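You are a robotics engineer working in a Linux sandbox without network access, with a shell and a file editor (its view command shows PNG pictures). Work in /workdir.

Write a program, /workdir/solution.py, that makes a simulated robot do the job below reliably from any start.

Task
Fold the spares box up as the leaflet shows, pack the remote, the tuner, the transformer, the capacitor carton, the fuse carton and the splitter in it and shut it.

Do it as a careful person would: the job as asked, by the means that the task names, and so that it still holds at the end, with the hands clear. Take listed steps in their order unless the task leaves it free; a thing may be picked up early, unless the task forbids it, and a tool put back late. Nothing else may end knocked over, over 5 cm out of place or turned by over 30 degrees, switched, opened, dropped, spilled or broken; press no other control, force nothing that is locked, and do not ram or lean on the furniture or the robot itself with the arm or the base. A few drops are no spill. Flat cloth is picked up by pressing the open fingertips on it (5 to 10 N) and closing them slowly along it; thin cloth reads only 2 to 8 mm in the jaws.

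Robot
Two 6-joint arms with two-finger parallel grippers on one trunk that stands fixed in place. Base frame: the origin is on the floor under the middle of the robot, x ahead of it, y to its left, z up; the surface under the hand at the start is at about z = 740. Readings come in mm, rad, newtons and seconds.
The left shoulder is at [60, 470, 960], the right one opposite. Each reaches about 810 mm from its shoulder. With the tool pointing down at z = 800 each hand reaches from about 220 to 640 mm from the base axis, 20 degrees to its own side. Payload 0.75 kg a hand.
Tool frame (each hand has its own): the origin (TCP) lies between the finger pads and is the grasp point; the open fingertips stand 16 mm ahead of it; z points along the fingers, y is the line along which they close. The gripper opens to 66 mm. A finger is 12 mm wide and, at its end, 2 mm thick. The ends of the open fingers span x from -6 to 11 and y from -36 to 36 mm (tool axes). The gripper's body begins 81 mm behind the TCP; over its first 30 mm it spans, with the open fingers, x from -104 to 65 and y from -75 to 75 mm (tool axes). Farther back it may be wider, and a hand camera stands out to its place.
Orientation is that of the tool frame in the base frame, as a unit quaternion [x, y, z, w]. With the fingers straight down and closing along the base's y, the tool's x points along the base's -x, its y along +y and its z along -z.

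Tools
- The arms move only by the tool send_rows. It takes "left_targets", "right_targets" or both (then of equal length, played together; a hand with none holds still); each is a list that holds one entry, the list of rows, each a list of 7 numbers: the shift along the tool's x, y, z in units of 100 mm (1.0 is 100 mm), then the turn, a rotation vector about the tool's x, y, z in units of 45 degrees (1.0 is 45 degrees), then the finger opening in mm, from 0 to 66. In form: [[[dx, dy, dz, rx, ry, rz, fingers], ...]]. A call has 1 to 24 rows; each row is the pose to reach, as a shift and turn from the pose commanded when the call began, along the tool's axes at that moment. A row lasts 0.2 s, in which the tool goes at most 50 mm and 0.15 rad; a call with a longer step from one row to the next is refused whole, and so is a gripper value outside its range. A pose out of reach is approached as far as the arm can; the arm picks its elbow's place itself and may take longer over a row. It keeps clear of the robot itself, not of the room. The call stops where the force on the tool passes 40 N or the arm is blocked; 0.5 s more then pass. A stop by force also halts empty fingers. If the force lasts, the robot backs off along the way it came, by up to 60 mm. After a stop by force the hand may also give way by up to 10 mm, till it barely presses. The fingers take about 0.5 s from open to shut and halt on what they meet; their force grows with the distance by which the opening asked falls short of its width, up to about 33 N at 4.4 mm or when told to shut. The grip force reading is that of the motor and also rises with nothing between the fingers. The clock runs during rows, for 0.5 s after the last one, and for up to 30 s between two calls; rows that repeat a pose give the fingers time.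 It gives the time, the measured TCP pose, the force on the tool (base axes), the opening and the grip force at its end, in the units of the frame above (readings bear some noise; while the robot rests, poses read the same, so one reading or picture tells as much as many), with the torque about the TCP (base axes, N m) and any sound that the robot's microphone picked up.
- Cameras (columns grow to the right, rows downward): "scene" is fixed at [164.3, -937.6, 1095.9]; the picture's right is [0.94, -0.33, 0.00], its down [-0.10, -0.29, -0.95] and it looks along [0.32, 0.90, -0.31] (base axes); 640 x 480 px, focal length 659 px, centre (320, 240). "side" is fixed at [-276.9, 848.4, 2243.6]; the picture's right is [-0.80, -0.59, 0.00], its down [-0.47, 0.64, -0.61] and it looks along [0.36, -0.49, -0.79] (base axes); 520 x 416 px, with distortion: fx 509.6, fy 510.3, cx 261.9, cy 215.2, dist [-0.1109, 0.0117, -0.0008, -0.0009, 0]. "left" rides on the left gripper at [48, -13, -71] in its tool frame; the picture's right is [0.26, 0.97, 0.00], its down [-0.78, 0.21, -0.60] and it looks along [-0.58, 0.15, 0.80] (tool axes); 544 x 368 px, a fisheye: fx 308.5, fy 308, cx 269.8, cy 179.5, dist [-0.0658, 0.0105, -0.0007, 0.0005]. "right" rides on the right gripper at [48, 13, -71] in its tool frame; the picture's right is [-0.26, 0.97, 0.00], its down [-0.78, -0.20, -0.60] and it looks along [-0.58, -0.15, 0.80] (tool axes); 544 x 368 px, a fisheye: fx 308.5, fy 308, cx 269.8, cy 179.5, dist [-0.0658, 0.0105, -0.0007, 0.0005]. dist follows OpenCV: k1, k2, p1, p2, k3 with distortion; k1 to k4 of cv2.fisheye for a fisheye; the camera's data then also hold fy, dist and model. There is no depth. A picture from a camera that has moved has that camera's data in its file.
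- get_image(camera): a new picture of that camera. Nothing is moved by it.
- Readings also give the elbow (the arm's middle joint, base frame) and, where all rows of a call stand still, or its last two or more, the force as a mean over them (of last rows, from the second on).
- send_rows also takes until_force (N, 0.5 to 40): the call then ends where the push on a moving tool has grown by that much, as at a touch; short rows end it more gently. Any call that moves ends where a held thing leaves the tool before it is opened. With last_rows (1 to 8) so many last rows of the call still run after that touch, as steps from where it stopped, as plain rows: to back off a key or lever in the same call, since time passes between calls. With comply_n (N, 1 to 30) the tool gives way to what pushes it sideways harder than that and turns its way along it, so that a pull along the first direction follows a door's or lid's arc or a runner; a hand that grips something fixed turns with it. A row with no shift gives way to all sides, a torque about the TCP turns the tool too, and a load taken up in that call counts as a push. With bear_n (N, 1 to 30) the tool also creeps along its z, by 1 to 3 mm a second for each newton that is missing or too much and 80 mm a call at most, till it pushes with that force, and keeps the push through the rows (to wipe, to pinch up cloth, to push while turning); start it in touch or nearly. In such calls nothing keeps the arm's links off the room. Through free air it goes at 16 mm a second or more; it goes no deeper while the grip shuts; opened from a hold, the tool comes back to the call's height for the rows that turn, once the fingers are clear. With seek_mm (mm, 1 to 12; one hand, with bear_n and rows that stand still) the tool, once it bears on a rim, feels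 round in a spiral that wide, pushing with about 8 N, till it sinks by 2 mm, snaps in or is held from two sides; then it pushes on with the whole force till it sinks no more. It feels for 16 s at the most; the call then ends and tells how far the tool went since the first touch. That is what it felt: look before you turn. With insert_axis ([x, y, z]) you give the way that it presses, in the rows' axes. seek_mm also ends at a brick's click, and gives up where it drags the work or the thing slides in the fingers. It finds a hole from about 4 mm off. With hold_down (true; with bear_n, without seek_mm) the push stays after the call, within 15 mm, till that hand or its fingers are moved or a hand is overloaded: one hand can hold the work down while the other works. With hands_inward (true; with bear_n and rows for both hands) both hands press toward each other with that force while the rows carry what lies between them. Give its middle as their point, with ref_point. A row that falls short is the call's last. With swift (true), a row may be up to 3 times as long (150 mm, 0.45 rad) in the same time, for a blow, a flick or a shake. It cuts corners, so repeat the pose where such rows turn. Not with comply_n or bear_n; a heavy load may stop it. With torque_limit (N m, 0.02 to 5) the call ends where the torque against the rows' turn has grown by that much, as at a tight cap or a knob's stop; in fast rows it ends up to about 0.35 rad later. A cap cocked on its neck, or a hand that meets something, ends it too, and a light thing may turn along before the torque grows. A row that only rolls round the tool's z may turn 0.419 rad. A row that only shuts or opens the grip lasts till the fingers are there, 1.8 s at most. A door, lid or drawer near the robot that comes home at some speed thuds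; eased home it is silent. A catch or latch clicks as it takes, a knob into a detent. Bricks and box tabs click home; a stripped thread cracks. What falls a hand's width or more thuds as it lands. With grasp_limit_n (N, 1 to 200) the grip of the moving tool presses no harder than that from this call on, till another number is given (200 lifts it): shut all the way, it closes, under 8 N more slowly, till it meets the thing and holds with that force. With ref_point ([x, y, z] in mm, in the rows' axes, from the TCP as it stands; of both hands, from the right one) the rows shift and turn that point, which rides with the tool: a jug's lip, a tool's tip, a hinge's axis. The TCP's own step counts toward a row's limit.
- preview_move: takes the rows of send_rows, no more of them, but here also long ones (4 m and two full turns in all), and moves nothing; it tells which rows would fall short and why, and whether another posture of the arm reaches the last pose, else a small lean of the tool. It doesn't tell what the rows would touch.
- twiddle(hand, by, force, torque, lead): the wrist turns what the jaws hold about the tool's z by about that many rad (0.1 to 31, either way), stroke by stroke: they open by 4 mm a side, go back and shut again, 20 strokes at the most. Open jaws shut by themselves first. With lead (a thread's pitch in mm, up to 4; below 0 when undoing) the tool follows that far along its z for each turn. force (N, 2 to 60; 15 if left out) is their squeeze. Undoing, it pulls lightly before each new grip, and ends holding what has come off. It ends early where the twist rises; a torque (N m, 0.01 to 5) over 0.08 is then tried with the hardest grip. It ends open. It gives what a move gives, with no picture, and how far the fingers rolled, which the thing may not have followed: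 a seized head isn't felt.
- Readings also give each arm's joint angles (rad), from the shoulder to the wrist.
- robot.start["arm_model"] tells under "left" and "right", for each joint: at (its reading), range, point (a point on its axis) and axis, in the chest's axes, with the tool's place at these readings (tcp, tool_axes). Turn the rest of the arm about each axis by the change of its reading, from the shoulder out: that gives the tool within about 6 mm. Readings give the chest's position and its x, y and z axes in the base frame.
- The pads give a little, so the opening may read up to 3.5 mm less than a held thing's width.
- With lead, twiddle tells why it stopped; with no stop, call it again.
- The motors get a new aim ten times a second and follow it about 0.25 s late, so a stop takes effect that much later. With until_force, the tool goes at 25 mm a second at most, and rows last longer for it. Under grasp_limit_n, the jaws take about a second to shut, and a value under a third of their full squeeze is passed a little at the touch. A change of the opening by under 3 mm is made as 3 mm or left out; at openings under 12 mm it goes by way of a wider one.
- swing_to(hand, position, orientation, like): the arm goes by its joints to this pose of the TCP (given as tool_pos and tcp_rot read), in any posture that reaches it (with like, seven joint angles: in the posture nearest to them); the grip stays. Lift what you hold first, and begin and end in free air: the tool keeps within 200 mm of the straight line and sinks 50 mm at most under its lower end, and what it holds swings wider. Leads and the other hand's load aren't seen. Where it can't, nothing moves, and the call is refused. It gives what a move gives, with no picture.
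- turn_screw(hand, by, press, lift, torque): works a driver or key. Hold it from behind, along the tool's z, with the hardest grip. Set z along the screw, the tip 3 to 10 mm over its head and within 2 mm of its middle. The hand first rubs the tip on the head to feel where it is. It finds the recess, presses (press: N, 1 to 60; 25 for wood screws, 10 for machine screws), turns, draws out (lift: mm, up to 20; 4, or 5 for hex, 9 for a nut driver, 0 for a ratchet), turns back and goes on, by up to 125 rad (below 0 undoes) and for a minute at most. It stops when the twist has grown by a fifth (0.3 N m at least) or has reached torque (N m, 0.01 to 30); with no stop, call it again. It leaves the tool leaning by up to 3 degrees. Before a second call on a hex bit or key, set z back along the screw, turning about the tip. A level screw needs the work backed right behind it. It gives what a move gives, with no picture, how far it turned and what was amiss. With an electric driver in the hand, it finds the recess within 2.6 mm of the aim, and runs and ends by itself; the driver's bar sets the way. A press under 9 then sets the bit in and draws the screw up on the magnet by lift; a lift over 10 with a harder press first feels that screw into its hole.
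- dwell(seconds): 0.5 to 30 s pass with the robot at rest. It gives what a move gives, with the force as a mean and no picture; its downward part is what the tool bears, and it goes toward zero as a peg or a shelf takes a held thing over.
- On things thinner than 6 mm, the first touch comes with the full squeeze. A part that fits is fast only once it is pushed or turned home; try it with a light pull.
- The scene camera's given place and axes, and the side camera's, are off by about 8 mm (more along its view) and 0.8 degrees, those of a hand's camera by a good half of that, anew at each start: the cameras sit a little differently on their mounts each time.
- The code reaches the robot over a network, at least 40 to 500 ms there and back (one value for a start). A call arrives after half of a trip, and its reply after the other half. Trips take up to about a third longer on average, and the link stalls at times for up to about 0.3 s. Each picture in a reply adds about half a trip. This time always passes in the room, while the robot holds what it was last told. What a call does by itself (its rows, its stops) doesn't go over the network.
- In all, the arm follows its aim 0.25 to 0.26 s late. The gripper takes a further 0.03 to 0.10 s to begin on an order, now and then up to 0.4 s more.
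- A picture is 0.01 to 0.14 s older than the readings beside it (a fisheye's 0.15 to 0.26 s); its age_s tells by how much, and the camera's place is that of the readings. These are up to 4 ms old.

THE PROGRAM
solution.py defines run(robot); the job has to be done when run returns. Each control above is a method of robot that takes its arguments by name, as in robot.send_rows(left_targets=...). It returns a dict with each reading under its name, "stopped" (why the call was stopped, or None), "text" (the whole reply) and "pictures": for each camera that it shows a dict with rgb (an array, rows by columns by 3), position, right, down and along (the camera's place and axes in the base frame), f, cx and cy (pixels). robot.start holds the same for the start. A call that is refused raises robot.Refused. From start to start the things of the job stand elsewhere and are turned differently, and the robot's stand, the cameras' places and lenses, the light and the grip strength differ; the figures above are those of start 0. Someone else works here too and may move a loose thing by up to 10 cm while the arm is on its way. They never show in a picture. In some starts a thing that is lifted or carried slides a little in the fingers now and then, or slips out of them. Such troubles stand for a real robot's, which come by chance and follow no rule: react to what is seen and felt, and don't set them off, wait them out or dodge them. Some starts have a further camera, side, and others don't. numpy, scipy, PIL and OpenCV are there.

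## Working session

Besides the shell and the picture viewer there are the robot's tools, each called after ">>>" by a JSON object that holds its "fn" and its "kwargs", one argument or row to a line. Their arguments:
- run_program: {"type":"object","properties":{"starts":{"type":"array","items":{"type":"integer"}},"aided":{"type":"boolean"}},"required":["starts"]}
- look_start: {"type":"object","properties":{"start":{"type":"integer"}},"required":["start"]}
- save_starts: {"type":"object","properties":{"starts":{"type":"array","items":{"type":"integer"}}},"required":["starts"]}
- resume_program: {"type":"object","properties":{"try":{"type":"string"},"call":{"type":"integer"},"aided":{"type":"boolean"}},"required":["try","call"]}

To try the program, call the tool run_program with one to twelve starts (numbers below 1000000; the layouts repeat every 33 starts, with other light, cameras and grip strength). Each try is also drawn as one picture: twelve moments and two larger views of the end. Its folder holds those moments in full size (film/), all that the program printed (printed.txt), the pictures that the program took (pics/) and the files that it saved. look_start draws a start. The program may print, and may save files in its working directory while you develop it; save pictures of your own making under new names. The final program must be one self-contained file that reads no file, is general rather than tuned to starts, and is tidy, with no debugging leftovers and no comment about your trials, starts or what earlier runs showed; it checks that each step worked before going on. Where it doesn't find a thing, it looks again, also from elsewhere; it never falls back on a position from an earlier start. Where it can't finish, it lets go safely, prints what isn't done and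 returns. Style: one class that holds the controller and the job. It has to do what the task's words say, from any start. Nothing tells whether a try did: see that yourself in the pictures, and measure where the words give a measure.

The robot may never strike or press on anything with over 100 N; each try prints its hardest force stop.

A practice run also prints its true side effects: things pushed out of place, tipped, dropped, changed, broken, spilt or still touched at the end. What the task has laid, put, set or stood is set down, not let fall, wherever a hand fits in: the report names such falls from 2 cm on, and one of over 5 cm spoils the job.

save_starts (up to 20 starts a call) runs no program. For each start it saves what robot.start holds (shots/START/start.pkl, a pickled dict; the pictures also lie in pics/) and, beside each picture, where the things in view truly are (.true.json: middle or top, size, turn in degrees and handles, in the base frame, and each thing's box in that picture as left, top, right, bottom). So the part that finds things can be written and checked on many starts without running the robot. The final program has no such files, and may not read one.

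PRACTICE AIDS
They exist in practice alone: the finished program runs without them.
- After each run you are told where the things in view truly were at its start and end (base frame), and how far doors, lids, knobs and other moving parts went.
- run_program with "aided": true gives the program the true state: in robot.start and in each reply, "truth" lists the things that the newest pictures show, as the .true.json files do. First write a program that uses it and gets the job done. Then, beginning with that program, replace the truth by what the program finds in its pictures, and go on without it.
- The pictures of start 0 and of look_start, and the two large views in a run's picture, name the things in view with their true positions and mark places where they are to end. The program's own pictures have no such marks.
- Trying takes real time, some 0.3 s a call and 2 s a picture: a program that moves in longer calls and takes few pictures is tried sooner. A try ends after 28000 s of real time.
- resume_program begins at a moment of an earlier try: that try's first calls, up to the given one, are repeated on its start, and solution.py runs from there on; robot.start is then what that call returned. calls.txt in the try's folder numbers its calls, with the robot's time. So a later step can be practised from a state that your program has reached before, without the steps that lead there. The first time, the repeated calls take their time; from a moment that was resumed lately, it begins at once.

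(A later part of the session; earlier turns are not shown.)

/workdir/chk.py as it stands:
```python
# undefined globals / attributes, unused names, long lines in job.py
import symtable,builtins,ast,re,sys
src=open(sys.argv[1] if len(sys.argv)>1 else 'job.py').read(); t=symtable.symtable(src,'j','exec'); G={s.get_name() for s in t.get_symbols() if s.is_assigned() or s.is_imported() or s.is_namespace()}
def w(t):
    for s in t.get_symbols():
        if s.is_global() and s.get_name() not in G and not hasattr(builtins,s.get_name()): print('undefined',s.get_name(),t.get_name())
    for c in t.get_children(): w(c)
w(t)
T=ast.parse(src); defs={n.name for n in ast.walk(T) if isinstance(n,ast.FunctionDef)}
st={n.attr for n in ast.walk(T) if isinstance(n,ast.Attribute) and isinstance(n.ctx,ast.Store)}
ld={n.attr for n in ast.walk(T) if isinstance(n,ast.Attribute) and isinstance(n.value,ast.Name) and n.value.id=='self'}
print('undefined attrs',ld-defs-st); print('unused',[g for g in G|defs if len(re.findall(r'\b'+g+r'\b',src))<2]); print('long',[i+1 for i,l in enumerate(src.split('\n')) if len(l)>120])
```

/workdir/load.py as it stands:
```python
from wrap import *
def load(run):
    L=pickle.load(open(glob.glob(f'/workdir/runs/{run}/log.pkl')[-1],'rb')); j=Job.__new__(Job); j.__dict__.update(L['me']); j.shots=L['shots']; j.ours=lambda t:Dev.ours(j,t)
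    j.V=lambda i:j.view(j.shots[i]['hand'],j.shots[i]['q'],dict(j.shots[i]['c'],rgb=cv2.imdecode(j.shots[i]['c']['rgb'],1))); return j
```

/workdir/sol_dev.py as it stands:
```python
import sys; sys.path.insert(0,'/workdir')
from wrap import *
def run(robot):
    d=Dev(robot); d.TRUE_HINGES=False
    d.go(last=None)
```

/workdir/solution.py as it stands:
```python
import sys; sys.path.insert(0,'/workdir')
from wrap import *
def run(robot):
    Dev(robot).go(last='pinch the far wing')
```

```bash
cd /workdir && cp sol_dev.py solution.py && ./build && python chk.py; time python dry2.py 050_start27 050_start18 050_start15 2>&1 | tail -40; cat dry2.py; cat lg ls_; nproc; free -g
```

```text
undefined grip top
undefined z top
undefined force top
undefined attrs {'peek', 'trace'}
unused ['__init__']
long []
27 t=1116 calls 515 q4 0.29 [] costs fus57r fus28r spl0r rem1l tun1r tra2l cap2r fus1r
18 t=1107 calls 506 q4 0.34 [] costs tra1l tra0l rem1l tun15r tun16r cap1r fus2r spl1r
15 t=1167 calls 537 q4 0.35 [] costs rem1l tra0l fus14r fus13r tun1r tun2r tra1l cap1r fus1r spl1r
# whole job with a perfect fake robot, from logged surveys: dry2.py run ...
from load import *
from dryrun import Fake
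import os; os.chdir('/tmp')
class D(Dev):
    def measure(s,views,expected):
        for n in expected: s.state[HINGE[n]]=expected[n]
        s.share=1; return True
    def spot(s,name,*a): return s.true.pop(name) if name in s.true and a[1] is not BENCH else s.spares[name]
    def view(s,*a): pass
    def snap(s,*h): return []
    def look(s,e=()): return Job.look(s,e)
    def scene(s): return {}
    def save(s): pass
    def survey(s): return s.VV
    def calibrate(s,v): s.share=1; return True
    def chart(s,v): pass
class F(Fake):
    def send_rows(s,**k):
        r=super().send_rows(**k); r['left_opening']=r['right_opening']=30; r['heard']='click, click'; return r
for run in sys.argv[1:]:
    j=load(run); n=int(run.split('start')[1]); V=[j.V(i) for i in range(18)]; j.state=j.shots[18]['state'].copy(); j.chart(V); j.spares={k:j.spot(k,V,BENCH) for k in SPARES}
    f=F(n); d=D(f); d.VV=V; d.true={k:j.ours(j.t0[k])+[0,0,90*(k=='remote')] for k in SPARES if k in j.t0}
    for k in 'state near left right foot free obstacles spares'.split(): setattr(d,k,getattr(j,k))
    d.aim={h:Way(*d.pose(h)) for h in SIDE}; d.go()
    L=open('log.txt').read().split('\n')
    print(n,'t=%d'%f.t,'calls',d.n,'q4 %.2f'%min(x[4][4] for x in f.trace),[l for l in L if re.search('FAIL|Error|File|TROUB',l)],'costs',*['%s%s%s'%m for m in dict.fromkeys(re.findall(r'\. ([a-z]{3})[a-z ]* (\d+)\.\d (\w)','\n'.join(L)))])
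#!/bin/bash
d=runs/$1; [ -z "$1" ] && d=$(ls -d runs/* | tail -1); cut -c1-${W:-190} $d/log.txt | sed -E 's/ [a-zW]+=-?0(\.[0-9])?\b//g' | sed 's/\[ */[/g; s/  */ /g; s/\.0,/,/g'
#!/bin/bash
# log summary
./lg $1 | grep -vE "^[0-9]+ (m |\. |KEPT)"
2
               total        used        free      shared  buff/cache   available
Mem:               3           0           3           0           0           3
Swap:              0           0           0
real	0m50.991s
user	0m50.801s
sys	0m0.331s
```

>>> {"fn": "run_program", "kwargs": {
  "starts": [4,6,7,8,9,10,11,15,17,18,28,31],
  "aided": true
}}

```text
start 4: the program ran to its end; ended at 1242 s after 752 calls; force stops 0; side effects: none; picture: runs/057_start4/film.png
truly, at the start (base frame, mm): spares box middle [410.0, -39.0, 741.0], turned 10.0 degrees; remote middle [556.0, 412.0, 749.0], turned 68.0 degrees; spares box inside top [410.0, -37.0, 743.0], turned 10.0 degrees; tuner middle [567.0, -407.0, 748.0], turned -172.0 degrees; transformer middle [512.0, 324.0, 756.0], turned -173.0 degrees; capacitor carton middle [406.0, -397.0, 755.0], turned -112.0 degrees; fuse carton middle [298.0, -379.0, 751.0], turned -110.0 degrees; splitter middle [446.0, -283.0, 750.0], turned 154.0 degrees; spares box back wall middle [391.0, 75.0, 741.0], turned to -0.0 degrees (shut 90.0, open 0.0); spares box inner wall middle [439.0, -206.0, 741.0], turned to -0.0 degrees (shut 90.0, open 0.0); spares box wall top middle [434.0, -180.0, 741.0], turned to -0.0 degrees (shut 90.0, open 0.0); spares box left back ear middle [252.0, 51.0, 741.0], turned to 0.0 degrees (shut 90.0, open 0.0); spares box lid middle [372.0, 184.0, 741.0], turned to 0.0 degrees (shut 90.0, open 0.0); spares box front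 wall middle [430.0, -153.0, 741.0], turned to -0.0 degrees (shut 90.0, open 0.0); spares box left side middle [272.0, -62.0, 741.0], turned to 0.0 degrees (shut 90.0, open 0.0); reflector screen middle [470.0, -563.0, 785.0], turned -90.0 degrees
truly, at the end (base frame, mm): spares box middle [389.0, -45.0, 741.0], turned -1.0 degrees; remote middle [387.0, 15.0, 752.0], turned 87.0 degrees; spares box inside top [389.0, -43.0, 743.0], turned -1.0 degrees; tuner middle [449.0, -45.0, 751.0], turned 179.0 degrees; transformer middle [318.0, -42.0, 759.0], turned 176.0 degrees; capacitor carton middle [380.0, -39.0, 758.0], turned 175.0 degrees; fuse carton middle [351.0, -92.0, 754.0], turned 179.0 degrees; splitter middle [422.0, -94.0, 753.0], turned 178.0 degrees; spares box wall top middle [387.0, -134.0, 790.0], turned to 78.2 degrees (shut 90.0, open 0.0); spares box front wall middle [387.0, -137.0, 766.0], turned to 89.5 degrees (shut 90.0, open 0.0); spares box inner wall middle [387.0, -130.0, 767.0], turned to 100.8 degrees (shut 90.0, open 0.0); spares box lid flap middle [387.0, -126.0, 765.0], turned to 89.1 degrees (shut 90.0, open 0.0); spares box left front ear middle [299.0, -131.0, 766.0], turned to 89.6 degrees (shut 90.0, open 0.0); spares box right front ear middle [474.0, -136.0, 766.0], turned to 89.6 degrees (shut 90.0, open 0.0); spares box back wall middle [391.0, 46.0, 766.0], turned to 90.3 degrees (shut 90.0, open 0.0); spares box lid middle [389.0, -40.0, 787.0], turned to 91.2 degrees (shut 90.0, open 0.0)
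truly, parts that move: spares box back wall turns from 90 (shut) to 0 (open) degrees: -0 at the start, -0.7 to 90.5 on the way, 90.3 at the end; spares box inner wall turns from 90 (shut) to 0 (open) degrees: -0 at the start, -0 to 110.1 on the way, 100.8 at the end; spares box wall top turns from 90 (shut) to 0 (open) degrees: -0 at the start, -0.1 to 91.8 on the way, 78.2 at the end; spares box left back ear turns from 90 (shut) to 0 (open) degrees: 0 at the start, -10.1 to 153.6 on the way, 89.8 at the end; spares box lid turns from 90 (shut) to 0 (open) degrees: 0 at the start, -2.7 to 91.2 on the way, 91.2 at the end; spares box front wall turns from 90 (shut) to 0 (open) degrees: -0 at the start, -0 to 91.6 on the way, 89.5 at the end; spares box left side turns from 90 (shut) to 0 (open) degrees: 0 at the start, -0.1 to 139.4 on the way, 89.6 at the end; spares box lid flap turns from 90 (shut) to 0 (open) degrees: 0 at the start, -15.5 to 119.3 on the way, 89.1 at the end

start 6: the program ran to its end; ended at 1221 s after 699 calls; force stops 0; side effects: none; picture: runs/057_start6/film.png
truly, at the start (base frame, mm): spares box middle [352.0, -82.0, 741.0], turned 8.0 degrees; remote middle [380.0, 388.0, 749.0], turned -8.0 degrees; spares box inside top [351.0, -80.0, 743.0], turned 8.0 degrees; tuner middle [533.0, -347.0, 748.0], turned 120.0 degrees; transformer middle [465.0, 357.0, 756.0], turned 111.0 degrees; capacitor carton middle [357.0, -336.0, 755.0], turned 55.0 degrees; fuse carton middle [246.0, -356.0, 751.0], turned -79.0 degrees; splitter middle [382.0, -477.0, 750.0], turned -77.0 degrees; spares box inner wall middle [374.0, -250.0, 741.0], turned to -0.0 degrees (shut 90.0, open 0.0); spares box wall top middle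 [371.0, -224.0, 741.0], turned to -0.0 degrees (shut 90.0, open 0.0); spares box front wall middle [367.0, -196.0, 741.0], turned to -0.0 degrees (shut 90.0, open 0.0); spares box back wall middle [336.0, 33.0, 741.0], turned to -0.0 degrees (shut 90.0, open 0.0); spares box right front ear middle [506.0, -179.0, 741.0], turned to -0.0 degrees (shut 90.0, open 0.0); spares box lid middle [321.0, 143.0, 741.0], turned to 0.0 degrees (shut 90.0, open 0.0); spares box left front ear middle [228.0, -217.0, 741.0], turned to -0.0 degrees (shut 90.0, open 0.0); spares box right back ear middle [475.0, 51.0, 741.0], turned to 0.0 degrees (shut 90.0, open 0.0)
truly, at the end (base frame, mm): spares box middle [369.0, -41.0, 741.0], turned 1.0 degrees; remote middle [366.0, 20.0, 752.0], turned 91.0 degrees; spares box inside top [369.0, -39.0, 743.0], turned 1.0 degrees; tuner middle [425.0, -37.0, 751.0], turned -178.0 degrees; transformer middle [292.0, -38.0, 759.0], turned -1.0 degrees; capacitor carton middle [360.0, -33.0, 758.0], turned 0.0 degrees; fuse carton middle [335.0, -87.0, 754.0], turned -180.0 degrees; splitter middle [407.0, -83.0, 753.0], turned 2.0 degrees; spares box wall top middle [370.0, -129.0, 790.0], turned to 81.1 degrees (shut 90.0, open 0.0); spares box front wall middle [370.0, -132.0, 766.0], turned to 89.5 degrees (shut 90.0, open 0.0); spares box inner wall middle [370.0, -125.0, 767.0], turned to 97.9 degrees (shut 90.0, open 0.0); spares box lid flap middle [370.0, -121.0, 763.0], turned to 85.4 degrees (shut 90.0, open 0.0); spares box left front ear middle [283.0, -130.0, 766.0], turned to 89.6 degrees (shut 90.0, open 0.0); spares box back wall middle [368.0, 52.0, 766.0], turned to 87.8 degrees (shut 90.0, open 0.0); spares box right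 front ear middle [458.0, -128.0, 766.0], turned to 89.6 degrees (shut 90.0, open 0.0); spares box left back ear middle [278.0, 47.0, 765.0], turned to 89.4 degrees (shut 90.0, open 0.0)
truly, parts that move: spares box inner wall turns from 90 (shut) to 0 (open) degrees: -0 at the start, -0 to 109.7 on the way, 97.9 at the end; spares box wall top turns from 90 (shut) to 0 (open) degrees: -0 at the start, -0.2 to 97.2 on the way, 81.1 at the end; spares box front wall turns from 90 (shut) to 0 (open) degrees: -0 at the start, -0 to 90.6 on the way, 89.5 at the end; spares box back wall turns from 90 (shut) to 0 (open) degrees: -0 at the start, -0.6 to 90.5 on the way, 87.8 at the end; spares box right front ear turns from 90 (shut) to 0 (open) degrees: -0 at the start, -34.8 to 149.2 on the way, 89.6 at the end; spares box lid turns from 90 (shut) to 0 (open) degrees: 0 at the start, -5.8 to 94.4 on the way, 94.4 at the end; spares box left front ear turns from 90 (shut) to 0 (open) degrees: -0 at the start, -23.6 to 150.1 on the way, 89.6 at the end; spares box right back ear turns from 90 (shut) to 0 (open) degrees: 0 at the start, -34.8 to 151.7 on the way, 89.5 at the end

start 7: the program ran to its end; ended at 1233 s after 714 calls; force stops 1, the hardest at 40 N; side effects: none; picture: runs/057_start7/film.png
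truly, at the start (base frame, mm): spares box middle [361.0, -53.0, 741.0], turned 8.0 degrees; remote middle [554.0, 351.0, 749.0], turned -67.0 degrees; spares box inside top [361.0, -52.0, 743.0], turned 8.0 degrees; tuner middle [513.0, -288.0, 748.0], turned 165.0 degrees; transformer middle [376.0, 348.0, 756.0], turned 31.0 degrees; capacitor carton middle [595.0, -410.0, 755.0], turned 171.0 degrees; fuse carton middle [393.0, -454.0, 751.0], turned -3.0 degrees; splitter middle [320.0, -300.0, 750.0], turned -157.0 degrees; spares box back wall middle [344.0, 61.0, 741.0], turned to -0.0 degrees (shut 90.0, open 0.0); spares box inner wall middle [385.0, -222.0, 741.0], turned to -0.0 degrees (shut 90.0, open 0.0); spares box lid middle [329.0, 171.0, 741.0], turned to 0.0 degrees (shut 90.0, open 0.0); spares box wall top middle [381.0, -195.0, 741.0], turned to -0.0 degrees (shut 90.0, open 0.0); spares box front wall middle [377.0, -168.0, 741.0], turned to -0.0 degrees (shut 90.0, open 0.0); spares box left front ear middle [238.0, -190.0, 741.0], turned to -0.0 degrees (shut 90.0, open 0.0); spares box right back ear middle [484.0, 81.0, 741.0], turned to 0.0 degrees (shut 90.0, open 0.0); spares box left back ear middle [205.0, 41.0, 741.0], turned to 0.0 degrees (shut 90.0, open 0.0)
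truly, at the end (base frame, mm): spares box middle [367.0, -43.0, 741.0], turned 0.0 degrees; remote middle [368.0, 17.0, 752.0], turned -91.0 degrees; spares box inside top [367.0, -41.0, 743.0], turned 0.0 degrees; tuner middle [428.0, -45.0, 751.0], turned -179.0 degrees; transformer middle [291.0, -39.0, 759.0], turned -3.0 degrees; capacitor carton middle [358.0, -37.0, 758.0], turned 176.0 degrees; fuse carton middle [334.0, -90.0, 754.0], turned -1.0 degrees; splitter middle [404.0, -90.0, 753.0], turned 180.0 degrees; spares box wall top middle [366.0, -132.0, 790.0], turned to 79.7 degrees (shut 90.0, open 0.0); spares box lid flap middle [367.0, -124.0, 770.0], turned to 87.5 degrees (shut 90.0, open 0.0); spares box front wall middle [366.0, -135.0, 766.0], turned to 89.5 degrees (shut 90.0, open 0.0); spares box inner wall middle [366.0, -128.0, 767.0], turned to 99.3 degrees (shut 90.0, open 0.0); spares box left front ear middle [279.0, -131.0, 766.0], turned to 89.6 degrees (shut 90.0, open 0.0); spares box right front ear middle [454.0, -132.0, 766.0], turned to 89.6 degrees (shut 90.0, open 0.0); spares box lid middle [367.0, -36.0, 789.0], turned to 92.2 degrees (shut 90.0, open 0.0); spares box back wall middle [368.0, 49.0, 766.0], turned to 87.8 degrees (shut 90.0, open 0.0)
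truly, parts that move: spares box back wall turns from 90 (shut) to 0 (open) degrees: -0 at the start, -0.2 to 90.5 on the way, 87.8 at the end; spares box inner wall turns from 90 (shut) to 0 (open) degrees: -0 at the start, -0 to 109.3 on the way, 99.3 at the end; spares box lid turns from 90 (shut) to 0 (open) degrees: 0 at the start, -5.3 to 92.2 on the way, 92.2 at the end; spares box wall top turns from 90 (shut) to 0 (open) degrees: -0 at the start, -0.1 to 97.4 on the way, 79.7 at the end; spares box front wall turns from 90 (shut) to 0 (open) degrees: -0 at the start, -0 to 90.6 on the way, 89.5 at the end; spares box left front ear turns from 90 (shut) to 0 (open) degrees: -0 at the start, -29 to 149.5 on the way, 89.6 at the end; spares box right back ear turns from 90 (shut) to 0 (open) degrees: 0 at the start, -33.5 to 155.7 on the way, 89.6 at the end; spares box left back ear turns from 90 (shut) to 0 (open) degrees: 0 at the start, -29 to 151.3 on the way, 89.4 at the end

start 8: the program ran to its end; ended at 1305 s after 752 calls; force stops 1, the hardest at 40 N; side effects: none; picture: runs/057_start8/film.png
truly, at the start (base frame, mm): spares box middle [316.0, -151.0, 741.0], turned 16.0 degrees; remote middle [389.0, 253.0, 749.0], turned -62.0 degrees; spares box inside top [315.0, -150.0, 743.0], turned 16.0 degrees; tuner middle [421.0, -396.0, 748.0], turned 79.0 degrees; transformer middle [426.0, 377.0, 756.0], turned 67.0 degrees; capacitor carton middle [224.0, -467.0, 755.0], turned 24.0 degrees; fuse carton middle [331.0, -444.0, 751.0], turned -160.0 degrees; splitter middle [516.0, -406.0, 750.0], turned 171.0 degrees; reflector screen middle [370.0, -613.0, 785.0], turned -90.0 degrees; spares box inner wall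 middle [362.0, -315.0, 741.0], turned to -0.0 degrees (shut 90.0, open 0.0); spares box wall top middle [354.0, -289.0, 741.0], turned to -0.0 degrees (shut 90.0, open 0.0); spares box front wall middle [347.0, -263.0, 741.0], turned to -0.0 degrees (shut 90.0, open 0.0); spares box lid middle [254.0, 66.0, 741.0], turned to -0.0 degrees (shut 90.0, open 0.0); spares box back wall middle [284.0, -40.0, 741.0], turned to -0.0 degrees (shut 90.0, open 0.0); spares box left front ear middle [212.0, -303.0, 741.0], turned to -0.0 degrees (shut 90.0, open 0.0); spares box right front ear middle [483.0, -226.0, 741.0], turned to -0.0 degrees (shut 90.0, open 0.0)
truly, at the end (base frame, mm): spares box middle [370.0, -41.0, 741.0], turned -2.0 degrees; remote middle [375.0, 22.0, 752.0], turned -92.0 degrees; tuner middle [438.0, -43.0, 751.0], turned -3.0 degrees; transformer middle [302.0, -33.0, 759.0], turned -1.0 degrees; capacitor carton middle [358.0, -33.0, 758.0], turned -5.0 degrees; fuse carton middle [332.0, -85.0, 754.0], turned 177.0 degrees; splitter middle [403.0, -89.0, 753.0], turned 178.0 degrees; spares box wall top middle [366.0, -130.0, 790.0], turned to 78.9 degrees (shut 90.0, open 0.0); spares box lid flap middle [367.0, -121.0, 772.0], turned to 87.8 degrees (shut 90.0, open 0.0); spares box front wall middle [366.0, -133.0, 766.0], turned to 89.5 degrees (shut 90.0, open 0.0); spares box inner wall middle [366.0, -126.0, 767.0], turned to 100.1 degrees (shut 90.0, open 0.0); spares box left front ear middle [279.0, -126.0, 766.0], turned to 89.6 degrees (shut 90.0, open 0.0); spares box right front ear middle [454.0, -133.0, 766.0], turned to 89.6 degrees (shut 90.0, open 0.0); spares box lid middle [370.0, -34.0, 790.0], turned to 91.8 degrees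 (shut 90.0, open 0.0); spares box back wall middle [373.0, 51.0, 766.0], turned to 87.6 degrees (shut 90.0, open 0.0); spares box left side middle [253.0, -37.0, 766.0], turned to 89.9 degrees (shut 90.0, open 0.0)
truly, parts that move: spares box inner wall turns from 90 (shut) to 0 (open) degrees: -0 at the start, -0 to 110.2 on the way, 100.1 at the end; spares box wall top turns from 90 (shut) to 0 (open) degrees: -0 at the start, -0.2 to 97.4 on the way, 78.9 at the end; spares box front wall turns from 90 (shut) to 0 (open) degrees: -0 at the start, -0 to 90.8 on the way, 89.5 at the end; spares box lid turns from 90 (shut) to 0 (open) degrees: -0 at the start, -6.3 to 91.8 on the way, 91.8 at the end; spares box back wall turns from 90 (shut) to 0 (open) degrees: -0 at the start, -0.3 to 90.5 on the way, 87.6 at the end; spares box left front ear turns from 90 (shut) to 0 (open) degrees: -0 at the start, -29.7 to 150.4 on the way, 89.6 at the end; spares box right front ear turns from 90 (shut) to 0 (open) degrees: -0 at the start, -27.9 to 150.4 on the way, 89.6 at the end; spares box lid flap turns from 90 (shut) to 0 (open) degrees: 0 at the start, -13.6 to 129.4 on the way, 87.8 at the end

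start 9: the program ran to its end; ended at 1232 s after 744 calls; force stops 0; side effects: none; picture: runs/057_start9/film.png
truly, at the start (base frame, mm): spares box middle [493.0, 5.0, 741.0], turned -5.0 degrees; remote middle [341.0, 432.0, 749.0], turned 80.0 degrees; spares box inside top [493.0, 6.0, 743.0], turned -5.0 degrees; tuner middle [618.0, -251.0, 748.0], turned 50.0 degrees; transformer middle [506.0, 398.0, 756.0], turned -24.0 degrees; capacitor carton middle [382.0, -247.0, 755.0], turned 90.0 degrees; fuse carton middle [309.0, -255.0, 751.0], turned 64.0 degrees; splitter middle [481.0, -255.0, 750.0], turned 174.0 degrees; spares box left back ear middle [362.0, 131.0, 741.0], turned to 0.0 degrees (shut 90.0, open 0.0); spares box left lid wing middle [381.0, 244.0, 741.0], turned to 0.0 degrees (shut 90.0, open 0.0); spares box back wall middle [502.0, 120.0, 741.0], turned to -0.0 degrees (shut 90.0, open 0.0); spares box lid middle [511.0, 230.0, 741.0], turned to 0.0 degrees (shut 90.0, open 0.0); spares box left side middle [353.0, 16.0, 741.0], turned to 0.0 degrees (shut 90.0, open 0.0); spares box left front ear middle [343.0, -101.0, 741.0], turned to -0.0 degrees (shut 90.0, open 0.0); spares box lid flap middle [519.0, 336.0, 741.0], turned to 0.0 degrees (shut 90.0, open 0.0); spares box right lid wing middle [641.0, 223.0, 741.0], turned to 0.0 degrees (shut 90.0, open 0.0)
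truly, at the end (base frame, mm): spares box middle [391.0, -30.0, 741.0], turned 0.0 degrees; remote middle [393.0, 30.0, 752.0], turned 91.0 degrees; spares box inside top [391.0, -29.0, 743.0], turned 0.0 degrees; tuner middle [451.0, -30.0, 751.0], turned 180.0 degrees; transformer middle [319.0, -27.0, 759.0], turned -1.0 degrees; capacitor carton middle [380.0, -24.0, 758.0], turned -3.0 degrees; fuse carton middle [351.0, -75.0, 754.0], turned -1.0 degrees; splitter middle [424.0, -73.0, 753.0], turned 179.0 degrees; spares box wall top middle [391.0, -119.0, 790.0], turned to 78.5 degrees (shut 90.0, open 0.0); spares box front wall middle [391.0, -122.0, 766.0], turned to 89.5 degrees (shut 90.0, open 0.0); spares box inner wall middle [391.0, -115.0, 767.0], turned to 100.5 degrees (shut 90.0, open 0.0); spares box lid flap middle [391.0, -112.0, 765.0], turned to 88.9 degrees (shut 90.0, open 0.0); spares box left front ear middle [303.0, -118.0, 766.0], turned to 89.6 degrees (shut 90.0, open 0.0); spares box right front ear middle [478.0, -119.0, 766.0], turned to 89.6 degrees (shut 90.0, open 0.0); spares box back wall middle [392.0, 61.0, 766.0], turned to 90.3 degrees (shut 90.0, open 0.0); spares box lid middle [391.0, -26.0, 787.0], turned to 91.4 degrees (shut 90.0, open 0.0)
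truly, parts that move: spares box left back ear turns from 90 (shut) to 0 (open) degrees: 0 at the start, -34.5 to 151.3 on the way, 89.8 at the end; spares box left lid wing turns from 90 (shut) to 0 (open) degrees: 0 at the start, 0 to 148.1 on the way, 88 at the end; spares box back wall turns from 90 (shut) to 0 (open) degrees: -0 at the start, -0.3 to 90.5 on the way, 90.3 at the end; spares box lid turns from 90 (shut) to 0 (open) degrees: 0 at the start, -5.3 to 91.4 on the way, 91.4 at the end; spares box left side turns from 90 (shut) to 0 (open) degrees: 0 at the start, -0.1 to 148.3 on the way, 90.1 at the end; spares box left front ear turns from 90 (shut) to 0 (open) degrees: -0 at the start, -34.6 to 149.4 on the way, 89.6 at the end; spares box lid flap turns from 90 (shut) to 0 (open) degrees: 0 at the start, -18.6 to 116.7 on the way, 88.9 at the end; spares box right lid wing turns from 90 (shut) to 0 (open) degrees: 0 at the start, 0 to 155.9 on the way, 92.7 at the end

start 10: the program ran to its end; ended at 1171 s after 752 calls; force stops 0; side effects: none; picture: runs/057_start10/film.png
truly, at the start (base frame, mm): spares box middle [420.0, -34.0, 741.0], turned 8.0 degrees; remote middle [592.0, 355.0, 749.0], turned -84.0 degrees; spares box inside top [420.0, -32.0, 743.0], turned 8.0 degrees; tuner middle [474.0, -284.0, 748.0], turned 18.0 degrees; transformer middle [264.0, 416.0, 756.0], turned -47.0 degrees; capacitor carton middle [370.0, -311.0, 755.0], turned 157.0 degrees; fuse carton middle [287.0, -297.0, 751.0], turned -11.0 degrees; splitter middle [492.0, -368.0, 750.0], turned 141.0 degrees; spares box wall top middle [440.0, -176.0, 741.0], turned to -0.0 degrees (shut 90.0, open 0.0); spares box inner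 wall middle [444.0, -202.0, 741.0], turned to 0.0 degrees (shut 90.0, open 0.0); spares box front wall middle [437.0, -149.0, 741.0], turned to -0.0 degrees (shut 90.0, open 0.0); spares box left front ear middle [298.0, -170.0, 741.0], turned to -0.0 degrees (shut 90.0, open 0.0); spares box back wall middle [404.0, 81.0, 741.0], turned to -0.0 degrees (shut 90.0, open 0.0); spares box left back ear middle [265.0, 61.0, 741.0], turned to 0.0 degrees (shut 90.0, open 0.0); spares box left side middle [281.0, -54.0, 741.0], turned to 0.0 degrees (shut 90.0, open 0.0); spares box lid middle [389.0, 190.0, 741.0], turned to 0.0 degrees (shut 90.0, open 0.0)
truly, at the end (base frame, mm): spares box middle [379.0, -46.0, 741.0], turned 0.0 degrees; remote middle [379.0, 12.0, 752.0], turned -90.0 degrees; spares box inside top [379.0, -45.0, 743.0], turned 0.0 degrees; tuner middle [445.0, -47.0, 751.0], turned 0.0 degrees; transformer middle [297.0, -42.0, 759.0], turned -1.0 degrees; capacitor carton middle [368.0, -38.0, 758.0], turned 179.0 degrees; fuse carton middle [339.0, -93.0, 754.0], turned -1.0 degrees; splitter middle [414.0, -94.0, 753.0], turned -180.0 degrees; spares box wall top middle [378.0, -135.0, 790.0], turned to 79.4 degrees (shut 90.0, open 0.0); spares box front wall middle [378.0, -138.0, 766.0], turned to 89.5 degrees (shut 90.0, open 0.0); spares box inner wall middle [378.0, -131.0, 767.0], turned to 99.6 degrees (shut 90.0, open 0.0); spares box lid flap middle [378.0, -128.0, 763.0], turned to 88.5 degrees (shut 90.0, open 0.0); spares box left front ear middle [291.0, -134.0, 765.0], turned to 89.6 degrees (shut 90.0, open 0.0); spares box back wall middle [379.0, 45.0, 766.0], turned to 90.3 degrees (shut 90.0, open 0.0); spares box lid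 middle [379.0, -42.0, 786.0], turned to 91.8 degrees (shut 90.0, open 0.0); spares box left back ear middle [290.0, 42.0, 765.0], turned to 89.8 degrees (shut 90.0, open 0.0)
truly, parts that move: spares box wall top turns from 90 (shut) to 0 (open) degrees: -0 at the start, -0.1 to 93.9 on the way, 79.4 at the end; spares box inner wall turns from 90 (shut) to 0 (open) degrees: 0 at the start, 0 to 109.9 on the way, 99.6 at the end; spares box front wall turns from 90 (shut) to 0 (open) degrees: -0 at the start, -0 to 91.5 on the way, 89.5 at the end; spares box left front ear turns from 90 (shut) to 0 (open) degrees: -0 at the start, -19.7 to 147.7 on the way, 89.6 at the end; spares box back wall turns from 90 (shut) to 0 (open) degrees: -0 at the start, -0.5 to 90.5 on the way, 90.3 at the end; spares box left back ear turns from 90 (shut) to 0 (open) degrees: 0 at the start, -19.6 to 155 on the way, 89.8 at the end; spares box left side turns from 90 (shut) to 0 (open) degrees: 0 at the start, 0 to 143.2 on the way, 90.1 at the end; spares box lid turns from 90 (shut) to 0 (open) degrees: 0 at the start, -7.8 to 91.8 on the way, 91.8 at the end

start 11: the program ran to its end; ended at 1233 s after 740 calls; force stops 0; side effects: none; picture: runs/057_start11/film.png
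truly, at the start (base frame, mm): spares box middle [457.0, -110.0, 741.0], turned -4.0 degrees; remote middle [326.0, 356.0, 749.0], turned 148.0 degrees; spares box inside top [458.0, -108.0, 743.0], turned -4.0 degrees; tuner middle [534.0, -455.0, 748.0], turned -18.0 degrees; transformer middle [470.0, 296.0, 756.0], turned -148.0 degrees; capacitor carton middle [512.0, -356.0, 755.0], turned 43.0 degrees; fuse carton middle [337.0, -362.0, 751.0], turned 148.0 degrees; splitter middle [431.0, -486.0, 750.0], turned 86.0 degrees; spares box left back ear middle [325.0, 14.0, 741.0], turned to 0.0 degrees (shut 90.0, open 0.0); spares box left side middle [317.0, -101.0, 741.0], turned to 0.0 degrees (shut 90.0, open 0.0); spares box left lid wing middle [342.0, 128.0, 741.0], turned to 0.0 degrees (shut 90.0, open 0.0); spares box back wall middle [465.0, 6.0, 741.0], turned to -0.0 degrees (shut 90.0, open 0.0); spares box left front ear middle [310.0, -218.0, 741.0], turned to -0.0 degrees (shut 90.0, open 0.0); spares box lid middle [472.0, 116.0, 741.0], turned to 0.0 degrees (shut 90.0, open 0.0); spares box front wall middle [450.0, -225.0, 741.0], turned to -0.0 degrees (shut 90.0, open 0.0); spares box wall top middle [448.0, -253.0, 741.0], turned to -0.0 degrees (shut 90.0, open 0.0)
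truly, at the end (base frame, mm): spares box middle [390.0, -37.0, 741.0], turned -2.0 degrees; remote middle [391.0, 22.0, 752.0], turned 89.0 degrees; spares box inside top [390.0, -35.0, 743.0], turned -2.0 degrees; tuner middle [457.0, -37.0, 751.0], turned 0.0 degrees; transformer middle [317.0, -36.0, 759.0], turned 178.0 degrees; capacitor carton middle [380.0, -32.0, 758.0], turned -3.0 degrees; fuse carton middle [354.0, -82.0, 754.0], turned 178.0 degrees; splitter middle [420.0, -84.0, 753.0], turned 179.0 degrees; spares box wall top middle [387.0, -125.0, 790.0], turned to 77.0 degrees (shut 90.0, open 0.0); spares box front wall middle [387.0, -128.0, 766.0], turned to 89.6 degrees (shut 90.0, open 0.0); spares box inner wall middle [387.0, -121.0, 767.0], turned to 101.9 degrees (shut 90.0, open 0.0); spares box lid flap middle [388.0, -118.0, 763.0], turned to 88.5 degrees (shut 90.0, open 0.0); spares box left front ear middle [300.0, -122.0, 766.0], turned to 89.6 degrees (shut 90.0, open 0.0); spares box right front ear middle [475.0, -128.0, 766.0], turned to 89.6 degrees (shut 90.0, open 0.0); spares box back wall middle [393.0, 55.0, 766.0], turned to 90.3 degrees (shut 90.0, open 0.0); spares box lid middle [390.0, -32.0, 786.0], turned to 91.8 degrees (shut 90.0, open 0.0)
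truly, parts that move: spares box left back ear turns from 90 (shut) to 0 (open) degrees: 0 at the start, -14.5 to 156.1 on the way, 89.8 at the end; spares box left side turns from 90 (shut) to 0 (open) degrees: 0 at the start, -0.2 to 141.4 on the way, 89.8 at the end; spares box left lid wing turns from 90 (shut) to 0 (open) degrees: 0 at the start, -0.6 to 153.6 on the way, 91.3 at the end; spares box back wall turns from 90 (shut) to 0 (open) degrees: -0 at the start, -0.5 to 90.5 on the way, 90.3 at the end; spares box left front ear turns from 90 (shut) to 0 (open) degrees: -0 at the start, -14.6 to 147.4 on the way, 89.6 at the end; spares box lid turns from 90 (shut) to 0 (open) degrees: 0 at the start, -4.5 to 91.8 on the way, 91.8 at the end; spares box front wall turns from 90 (shut) to 0 (open) degrees: -0 at the start, -0 to 91.3 on the way, 89.6 at the end; spares box wall top turns from 90 (shut) to 0 (open) degrees: -0 at the start, -0.1 to 89.6 on the way, 77 at the end

start 15: the program ran to its end; ended at 1255 s after 750 calls; force stops 0; side effects: none; picture: runs/057_start15/film.png
truly, at the start (base frame, mm): spares box middle [321.0, -183.0, 741.0], turned -18.0 degrees; remote middle [341.0, 280.0, 749.0], turned -2.0 degrees; spares box inside top [322.0, -181.0, 743.0], turned -18.0 degrees; tuner middle [352.0, -506.0, 748.0], turned -127.0 degrees; transformer middle [527.0, 197.0, 756.0], turned -7.0 degrees; capacitor carton middle [476.0, -397.0, 755.0], turned -121.0 degrees; fuse carton middle [235.0, -402.0, 751.0], turned 79.0 degrees; splitter middle [261.0, -475.0, 750.0], turned 151.0 degrees; spares box left back ear middle [223.0, -31.0, 741.0], turned to 0.0 degrees (shut 90.0, open 0.0); spares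 box back wall middle [357.0, -73.0, 741.0], turned to -0.0 degrees (shut 90.0, open 0.0); spares box left side middle [187.0, -140.0, 741.0], turned to 0.0 degrees (shut 90.0, open 0.0); spares box left lid wing middle [267.0, 75.0, 741.0], turned to 0.0 degrees (shut 90.0, open 0.0); spares box lid middle [390.0, 33.0, 741.0], turned to 0.0 degrees (shut 90.0, open 0.0); reflector screen middle [370.0, -613.0, 785.0], turned -90.0 degrees; spares box right back ear middle [490.0, -116.0, 741.0], turned to 0.0 degrees (shut 90.0, open 0.0); spares box inner wall middle [270.0, -345.0, 741.0], turned to 0.0 degrees (shut 90.0, open 0.0)
truly, at the end (base frame, mm): spares box middle [365.0, -42.0, 741.0], turned -2.0 degrees; remote middle [367.0, 17.0, 752.0], turned 89.0 degrees; spares box inside top [365.0, -40.0, 743.0], turned -2.0 degrees; tuner middle [429.0, -43.0, 751.0], turned 178.0 degrees; transformer middle [285.0, -35.0, 759.0], turned -1.0 degrees; capacitor carton middle [357.0, -36.0, 758.0], turned 171.0 degrees; fuse carton middle [329.0, -89.0, 754.0], turned -2.0 degrees; splitter middle [400.0, -90.0, 753.0], turned 175.0 degrees; spares box wall top middle [362.0, -130.0, 790.0], turned to 79.5 degrees (shut 90.0, open 0.0); spares box front wall middle [362.0, -134.0, 766.0], turned to 89.5 degrees (shut 90.0, open 0.0); spares box inner wall middle [362.0, -127.0, 767.0], turned to 99.5 degrees (shut 90.0, open 0.0); spares box lid flap middle [362.0, -123.0, 765.0], turned to 89.2 degrees (shut 90.0, open 0.0); spares box back wall middle [368.0, 50.0, 766.0], turned to 90.3 degrees (shut 90.0, open 0.0); spares box right front ear middle [449.0, -133.0, 766.0], turned to 89.6 degrees (shut 90.0, open 0.0); spares box lid middle [365.0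, -37.0, 787.0], turned to 91.2 degrees (shut 90.0, open 0.0); spares box left back ear middle [278.0, 49.0, 766.0], turned to 89.8 degrees (shut 90.0, open 0.0)
truly, parts that move: spares box left back ear turns from 90 (shut) to 0 (open) degrees: 0 at the start, -24.4 to 153.8 on the way, 89.8 at the end; spares box back wall turns from 90 (shut) to 0 (open) degrees: -0 at the start, -0.2 to 90.5 on the way, 90.3 at the end; spares box left side turns from 90 (shut) to 0 (open) degrees: 0 at the start, 0 to 144.7 on the way, 89.7 at the end; spares box left lid wing turns from 90 (shut) to 0 (open) degrees: 0 at the start, 0 to 154.7 on the way, 91.8 at the end; spares box lid turns from 90 (shut) to 0 (open) degrees: 0 at the start, -7.9 to 91.2 on the way, 91.2 at the end; spares box right back ear turns from 90 (shut) to 0 (open) degrees: 0 at the start, -30.7 to 156.6 on the way, 89.7 at the end; spares box inner wall turns from 90 (shut) to 0 (open) degrees: 0 at the start, 0 to 109.7 on the way, 99.5 at the end; spares box wall top turns from 90 (shut) to 0 (open) degrees: -0 at the start, -0.2 to 92.6 on the way, 79.5 at the end

start 17: the program ran to its end; ended at 1308 s after 739 calls; force stops 0; side effects: none; picture: runs/057_start17/film.png
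truly, at the start (base frame, mm): spares box middle [340.0, -135.0, 741.0], turned 10.0 degrees; remote middle [270.0, 277.0, 749.0], turned -93.0 degrees; spares box inside top [340.0, -133.0, 743.0], turned 10.0 degrees; tuner middle [482.0, -474.0, 748.0], turned -122.0 degrees; transformer middle [378.0, 322.0, 756.0], turned -14.0 degrees; capacitor carton middle [245.0, -456.0, 755.0], turned 42.0 degrees; fuse carton middle [526.0, -303.0, 751.0], turned 82.0 degrees; splitter middle [250.0, -362.0, 750.0], turned 35.0 degrees; spares box back wall middle [320.0, -21.0, 741.0], turned to -0.0 degrees (shut 90.0, open 0.0); spares box lid middle [300.0, 88.0, 741.0], turned to 0.0 degrees (shut 90.0, open 0.0); spares box left back ear middle [181.0, -46.0, 741.0], turned to 0.0 degrees (shut 90.0, open 0.0); spares box left lid wing middle [171.0, 68.0, 741.0], turned to 0.0 degrees (shut 90.0, open 0.0); spares box right back ear middle [458.0, 3.0, 741.0], turned to 0.0 degrees (shut 90.0, open 0.0); spares box right lid wing middle [428.0, 114.0, 741.0], turned to 0.0 degrees (shut 90.0, open 0.0); spares box left side middle [201.0, -160.0, 741.0], turned to 0.0 degrees (shut 90.0, open 0.0); spares box lid flap middle [282.0, 192.0, 741.0], turned to 0.0 degrees (shut 90.0, open 0.0)
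truly, at the end (base frame, mm): spares box middle [375.0, -45.0, 741.0], turned 0.0 degrees; remote middle [378.0, 16.0, 752.0], turned -90.0 degrees; spares box inside top [375.0, -43.0, 743.0], turned 0.0 degrees; tuner middle [432.0, -45.0, 751.0], turned 179.0 degrees; transformer middle [295.0, -40.0, 759.0], turned 0.0 degrees; capacitor carton middle [366.0, -40.0, 758.0], turned -3.0 degrees; fuse carton middle [337.0, -92.0, 754.0], turned 0.0 degrees; splitter middle [413.0, -91.0, 753.0], turned -1.0 degrees; spares box wall top middle [375.0, -133.0, 790.0], turned to 78.1 degrees (shut 90.0, open 0.0); spares box lid flap middle [375.0, -125.0, 770.0], turned to 87.4 degrees (shut 90.0, open 0.0); spares box front wall middle [375.0, -137.0, 766.0], turned to 89.5 degrees (shut 90.0, open 0.0); spares box inner wall middle [375.0, -130.0, 767.0], turned to 100.9 degrees (shut 90.0, open 0.0); spares box left front ear middle [287.0, -133.0, 766.0], turned to 89.6 degrees (shut 90.0, open 0.0); spares box right front ear middle [462.0, -134.0, 766.0], turned to 89.6 degrees (shut 90.0, open 0.0); spares box back wall middle [376.0, 48.0, 766.0], turned to 87.6 degrees (shut 90.0, open 0.0); spares box lid middle [375.0, -38.0, 790.0], turned to 92.3 degrees (shut 90.0, open 0.0)
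truly, parts that move: spares box back wall turns from 90 (shut) to 0 (open) degrees: -0 at the start, -0.5 to 90.5 on the way, 87.6 at the end; spares box lid turns from 90 (shut) to 0 (open) degrees: 0 at the start, -6.8 to 92.3 on the way, 92.3 at the end; spares box left back ear turns from 90 (shut) to 0 (open) degrees: 0 at the start, -25 to 155.4 on the way, 89.4 at the end; spares box left lid wing turns from 90 (shut) to 0 (open) degrees: 0 at the start, 0 to 155.2 on the way, 92.4 at the end; spares box right back ear turns from 90 (shut) to 0 (open) degrees: 0 at the start, -33.5 to 155.8 on the way, 89.8 at the end; spares box right lid wing turns from 90 (shut) to 0 (open) degrees: 0 at the start, 0 to 155.7 on the way, 92.6 at the end; spares box left side turns from 90 (shut) to 0 (open) degrees: 0 at the start, 0 to 145 on the way, 89.6 at the end; spares box lid flap turns from 90 (shut) to 0 (open) degrees: 0 at the start, -13.7 to 125.4 on the way, 87.4 at the end

start 18: the program ran to its end; ended at 1259 s after 692 calls; force stops 1, the hardest at 40 N; side effects: none; picture: runs/057_start18/film.png
truly, at the start (base frame, mm): spares box middle [353.0, -72.0, 741.0], turned -10.0 degrees; remote middle [396.0, 430.0, 749.0], turned -149.0 degrees; spares box inside top [353.0, -70.0, 743.0], turned -10.0 degrees; tuner middle [224.0, -361.0, 748.0], turned -150.0 degrees; transformer middle [523.0, 287.0, 756.0], turned -169.0 degrees; capacitor carton middle [407.0, -355.0, 755.0], turned 159.0 degrees; fuse carton middle [499.0, -334.0, 751.0], turned 97.0 degrees; splitter middle [372.0, -445.0, 750.0], turned 151.0 degrees; spares box right front ear middle [471.0, -212.0, 741.0], turned to -0.0 degrees (shut 90.0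, open 0.0); spares box inner wall middle [324.0, -240.0, 741.0], turned to 0.0 degrees (shut 90.0, open 0.0); spares box wall top middle [328.0, -213.0, 741.0], turned to -0.0 degrees (shut 90.0, open 0.0); spares box front wall middle [333.0, -186.0, 741.0], turned to -0.0 degrees (shut 90.0, open 0.0); spares box right side middle [491.0, -96.0, 741.0], turned to 0.0 degrees (shut 90.0, open 0.0); spares box left back ear middle [234.0, 65.0, 741.0], turned to 0.0 degrees (shut 90.0, open 0.0); reflector screen middle [370.0, -563.0, 785.0], turned -90.0 degrees; spares box back wall middle [373.0, 42.0, 741.0], turned to -0.0 degrees (shut 90.0, open 0.0)
truly, at the end (base frame, mm): spares box middle [367.0, -45.0, 741.0], turned 0.0 degrees; remote middle [362.0, 14.0, 752.0], turned -90.0 degrees; spares box inside top [367.0, -43.0, 743.0], turned 0.0 degrees; tuner middle [440.0, -46.0, 751.0], turned 2.0 degrees; transformer middle [294.0, -40.0, 759.0], turned -180.0 degrees; capacitor carton middle [354.0, -38.0, 758.0], turned 175.0 degrees; fuse carton middle [329.0, -90.0, 754.0], turned -1.0 degrees; splitter middle [402.0, -90.0, 753.0], turned 180.0 degrees; spares box wall top middle [367.0, -134.0, 790.0], turned to 78.5 degrees (shut 90.0, open 0.0); spares box lid flap middle [367.0, -126.0, 770.0], turned to 87.5 degrees (shut 90.0, open 0.0); spares box front wall middle [367.0, -137.0, 766.0], turned to 89.5 degrees (shut 90.0, open 0.0); spares box inner wall middle [367.0, -130.0, 767.0], turned to 100.5 degrees (shut 90.0, open 0.0); spares box left front ear middle [279.0, -133.0, 766.0], turned to 89.6 degrees (shut 90.0, open 0.0); spares box right front ear middle [454.0, -134.0, 766.0], turned to 89.6 degrees (shut 90.0, open 0.0);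 spares box lid middle [367.0, -38.0, 789.0], turned to 92.2 degrees (shut 90.0, open 0.0); spares box back wall middle [367.0, 47.0, 766.0], turned to 87.9 degrees (shut 90.0, open 0.0)
truly, parts that move: spares box right front ear turns from 90 (shut) to 0 (open) degrees: -0 at the start, -27.9 to 150.1 on the way, 89.6 at the end; spares box inner wall turns from 90 (shut) to 0 (open) degrees: 0 at the start, 0 to 110.1 on the way, 100.5 at the end; spares box wall top turns from 90 (shut) to 0 (open) degrees: -0 at the start, -0.1 to 93.3 on the way, 78.5 at the end; spares box front wall turns from 90 (shut) to 0 (open) degrees: -0 at the start, -0.1 to 90.9 on the way, 89.5 at the end; spares box right side turns from 90 (shut) to 0 (open) degrees: 0 at the start, -0.3 to 146.8 on the way, 88.7 at the end; spares box left back ear turns from 90 (shut) to 0 (open) degrees: 0 at the start, -17.7 to 161.1 on the way, 91.4 at the end; spares box back wall turns from 90 (shut) to 0 (open) degrees: -0 at the start, -0.6 to 90.5 on the way, 87.9 at the end; spares box lid flap turns from 90 (shut) to 0 (open) degrees: 0 at the start, -16.6 to 127.8 on the way, 87.5 at the end

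start 28: the program ran to its end; ended at 1168 s after 678 calls; force stops 0; side effects: none; picture: runs/057_start28/film.png
truly, at the start (base frame, mm): spares box middle [333.0, -90.0, 741.0], turned 24.0 degrees; remote middle [261.0, 415.0, 749.0], turned -130.0 degrees; spares box inside top [333.0, -89.0, 743.0], turned 24.0 degrees; tuner middle [350.0, -372.0, 748.0], turned -6.0 degrees; transformer middle [458.0, 336.0, 756.0], turned 57.0 degrees; capacitor carton middle [359.0, -472.0, 755.0], turned 73.0 degrees; fuse carton middle [216.0, -357.0, 751.0], turned -151.0 degrees; splitter middle [271.0, -443.0, 750.0], turned 12.0 degrees; spares box back wall middle [286.0, 15.0, 741.0], turned to -0.0 degrees (shut 90.0, open 0.0); spares box right back ear middle [414.0, 72.0, 741.0], turned to 0.0 degrees (shut 90.0, open 0.0); spares box right side middle [462.0, -33.0, 741.0], turned to 0.0 degrees (shut 90.0, open 0.0); spares box lid middle [241.0, 116.0, 741.0], turned to -0.0 degrees (shut 90.0, open 0.0); spares box right lid wing middle [358.0, 173.0, 741.0], turned to 0.0 degrees (shut 90.0, open 0.0); spares box front wall middle [381.0, -196.0, 741.0], turned to -0.0 degrees (shut 90.0, open 0.0); spares box left back ear middle [158.0, -43.0, 741.0], turned to 0.0 degrees (shut 90.0, open 0.0); spares box left side middle [205.0, -148.0, 741.0], turned to 0.0 degrees (shut 90.0, open 0.0)
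truly, at the end (base frame, mm): spares box middle [371.0, -46.0, 741.0], turned -1.0 degrees; remote middle [370.0, 16.0, 752.0], turned -92.0 degrees; spares box inside top [371.0, -44.0, 743.0], turned -1.0 degrees; tuner middle [439.0, -46.0, 751.0], turned -1.0 degrees; transformer middle [298.0, -40.0, 759.0], turned -2.0 degrees; capacitor carton middle [368.0, -33.0, 758.0], turned -178.0 degrees; fuse carton middle [334.0, -90.0, 754.0], turned 178.0 degrees; splitter middle [405.0, -93.0, 753.0], turned -2.0 degrees; spares box wall top middle [369.0, -134.0, 790.0], turned to 80.0 degrees (shut 90.0, open 0.0); spares box front wall middle [369.0, -138.0, 766.0], turned to 89.5 degrees (shut 90.0, open 0.0); spares box inner wall middle [369.0, -131.0, 767.0], turned to 99.0 degrees (shut 90.0, open 0.0); spares box lid flap middle [369.0, -127.0, 763.0], turned to 88.5 degrees (shut 90.0, open 0.0); spares box left front ear middle [281.0, -132.0, 766.0], turned to 89.6 degrees (shut 90.0, open 0.0); spares box back wall middle [373.0, 46.0, 766.0], turned to 90.3 degrees (shut 90.0, open 0.0); spares box lid middle [371.0, -41.0, 786.0], turned to 91.8 degrees (shut 90.0, open 0.0); spares box left side middle [255.0, -43.0, 766.0], turned to 89.9 degrees (shut 90.0, open 0.0)
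truly, parts that move: spares box back wall turns from 90 (shut) to 0 (open) degrees: -0 at the start, -0.4 to 90.5 on the way, 90.3 at the end; spares box right back ear turns from 90 (shut) to 0 (open) degrees: 0 at the start, -27.9 to 154.5 on the way, 89.8 at the end; spares box right side turns from 90 (shut) to 0 (open) degrees: 0 at the start, 0 to 146.9 on the way, 88.7 at the end; spares box lid turns from 90 (shut) to 0 (open) degrees: -0 at the start, -5.6 to 91.8 on the way, 91.8 at the end; spares box right lid wing turns from 90 (shut) to 0 (open) degrees: 0 at the start, 0 to 156.5 on the way, 92.7 at the end; spares box front wall turns from 90 (shut) to 0 (open) degrees: -0 at the start, -0 to 91.7 on the way, 89.5 at the end; spares box left back ear turns from 90 (shut) to 0 (open) degrees: 0 at the start, -21.7 to 154.4 on the way, 89.8 at the end; spares box left side turns from 90 (shut) to 0 (open) degrees: 0 at the start, 0 to 144 on the way, 89.9 at the end

start 31: the program ran to its end; ended at 1226 s after 766 calls; force stops 0; side effects: none; picture: runs/057_start31/film.png
truly, at the start (base frame, mm): spares box middle [357.0, -119.0, 741.0], turned -17.0 degrees; remote middle [414.0, 305.0, 749.0], turned -98.0 degrees; spares box inside top [358.0, -118.0, 743.0], turned -17.0 degrees; tuner middle [447.0, -365.0, 748.0], turned -132.0 degrees; transformer middle [343.0, 387.0, 756.0], turned -63.0 degrees; capacitor carton middle [346.0, -432.0, 755.0], turned -155.0 degrees; fuse carton middle [362.0, -517.0, 751.0], turned 133.0 degrees; splitter middle [219.0, -353.0, 750.0], turned -44.0 degrees; spares box left back ear middle [256.0, 31.0, 741.0], turned to 0.0 degrees (shut 90.0, open 0.0); spares box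 left side middle [223.0, -79.0, 741.0], turned to 0.0 degrees (shut 90.0, open 0.0); spares box back wall middle [391.0, -8.0, 741.0], turned to -0.0 degrees (shut 90.0, open 0.0); reflector screen middle [370.0, -613.0, 785.0], turned -90.0 degrees; spares box left lid wing middle [298.0, 138.0, 741.0], turned to 0.0 degrees (shut 90.0, open 0.0); spares box lid middle [422.0, 98.0, 741.0], turned to 0.0 degrees (shut 90.0, open 0.0); spares box left front ear middle [189.0, -191.0, 741.0], turned to -0.0 degrees (shut 90.0, open 0.0); spares box front wall middle [324.0, -230.0, 741.0], turned to -0.0 degrees (shut 90.0, open 0.0)
truly, at the end (base frame, mm): spares box middle [372.0, -50.0, 741.0], turned 0.0 degrees; remote middle [371.0, 12.0, 752.0], turned -89.0 degrees; spares box inside top [372.0, -49.0, 743.0], turned 0.0 degrees; tuner middle [431.0, -49.0, 751.0], turned -177.0 degrees; transformer middle [297.0, -45.0, 759.0], turned -2.0 degrees; capacitor carton middle [364.0, -43.0, 758.0], turned 177.0 degrees; fuse carton middle [336.0, -98.0, 754.0], turned 176.0 degrees; splitter middle [410.0, -98.0, 753.0], turned 180.0 degrees; spares box wall top middle [372.0, -139.0, 790.0], turned to 80.2 degrees (shut 90.0, open 0.0); spares box front wall middle [372.0, -142.0, 766.0], turned to 89.5 degrees (shut 90.0, open 0.0); spares box inner wall middle [372.0, -135.0, 767.0], turned to 98.8 degrees (shut 90.0, open 0.0); spares box lid flap middle [372.0, -132.0, 764.0], turned to 88.6 degrees (shut 90.0, open 0.0); spares box left front ear middle [284.0, -139.0, 766.0], turned to 89.6 degrees (shut 90.0, open 0.0); spares box right front ear middle [459.0, -139.0, 766.0], turned to 89.6 degrees (shut 90.0, open 0.0); spares box back wall middle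 [372.0, 41.0, 766.0], turned to 90.3 degrees (shut 90.0, open 0.0); spares box lid middle [372.0, -46.0, 786.0], turned to 91.7 degrees (shut 90.0, open 0.0)
truly, parts that move: spares box left back ear turns from 90 (shut) to 0 (open) degrees: 0 at the start, -26 to 155.8 on the way, 89.8 at the end; spares box left side turns from 90 (shut) to 0 (open) degrees: 0 at the start, 0 to 145.6 on the way, 89.1 at the end; spares box back wall turns from 90 (shut) to 0 (open) degrees: -0 at the start, -0.3 to 90.5 on the way, 90.3 at the end; spares box left lid wing turns from 90 (shut) to 0 (open) degrees: 0 at the start, 0 to 158.4 on the way, 93.8 at the end; spares box lid turns from 90 (shut) to 0 (open) degrees: 0 at the start, -7.9 to 91.7 on the way, 91.7 at the end; spares box left front ear turns from 90 (shut) to 0 (open) degrees: -0 at the start, -26.1 to 146.9 on the way, 89.6 at the end; spares box front wall turns from 90 (shut) to 0 (open) degrees: -0 at the start, -0 to 90.7 on the way, 89.5 at the end; spares box inner wall turns from 90 (shut) to 0 (open) degrees: 0 at the start, 0 to 109 on the way, 98.8 at the end
```

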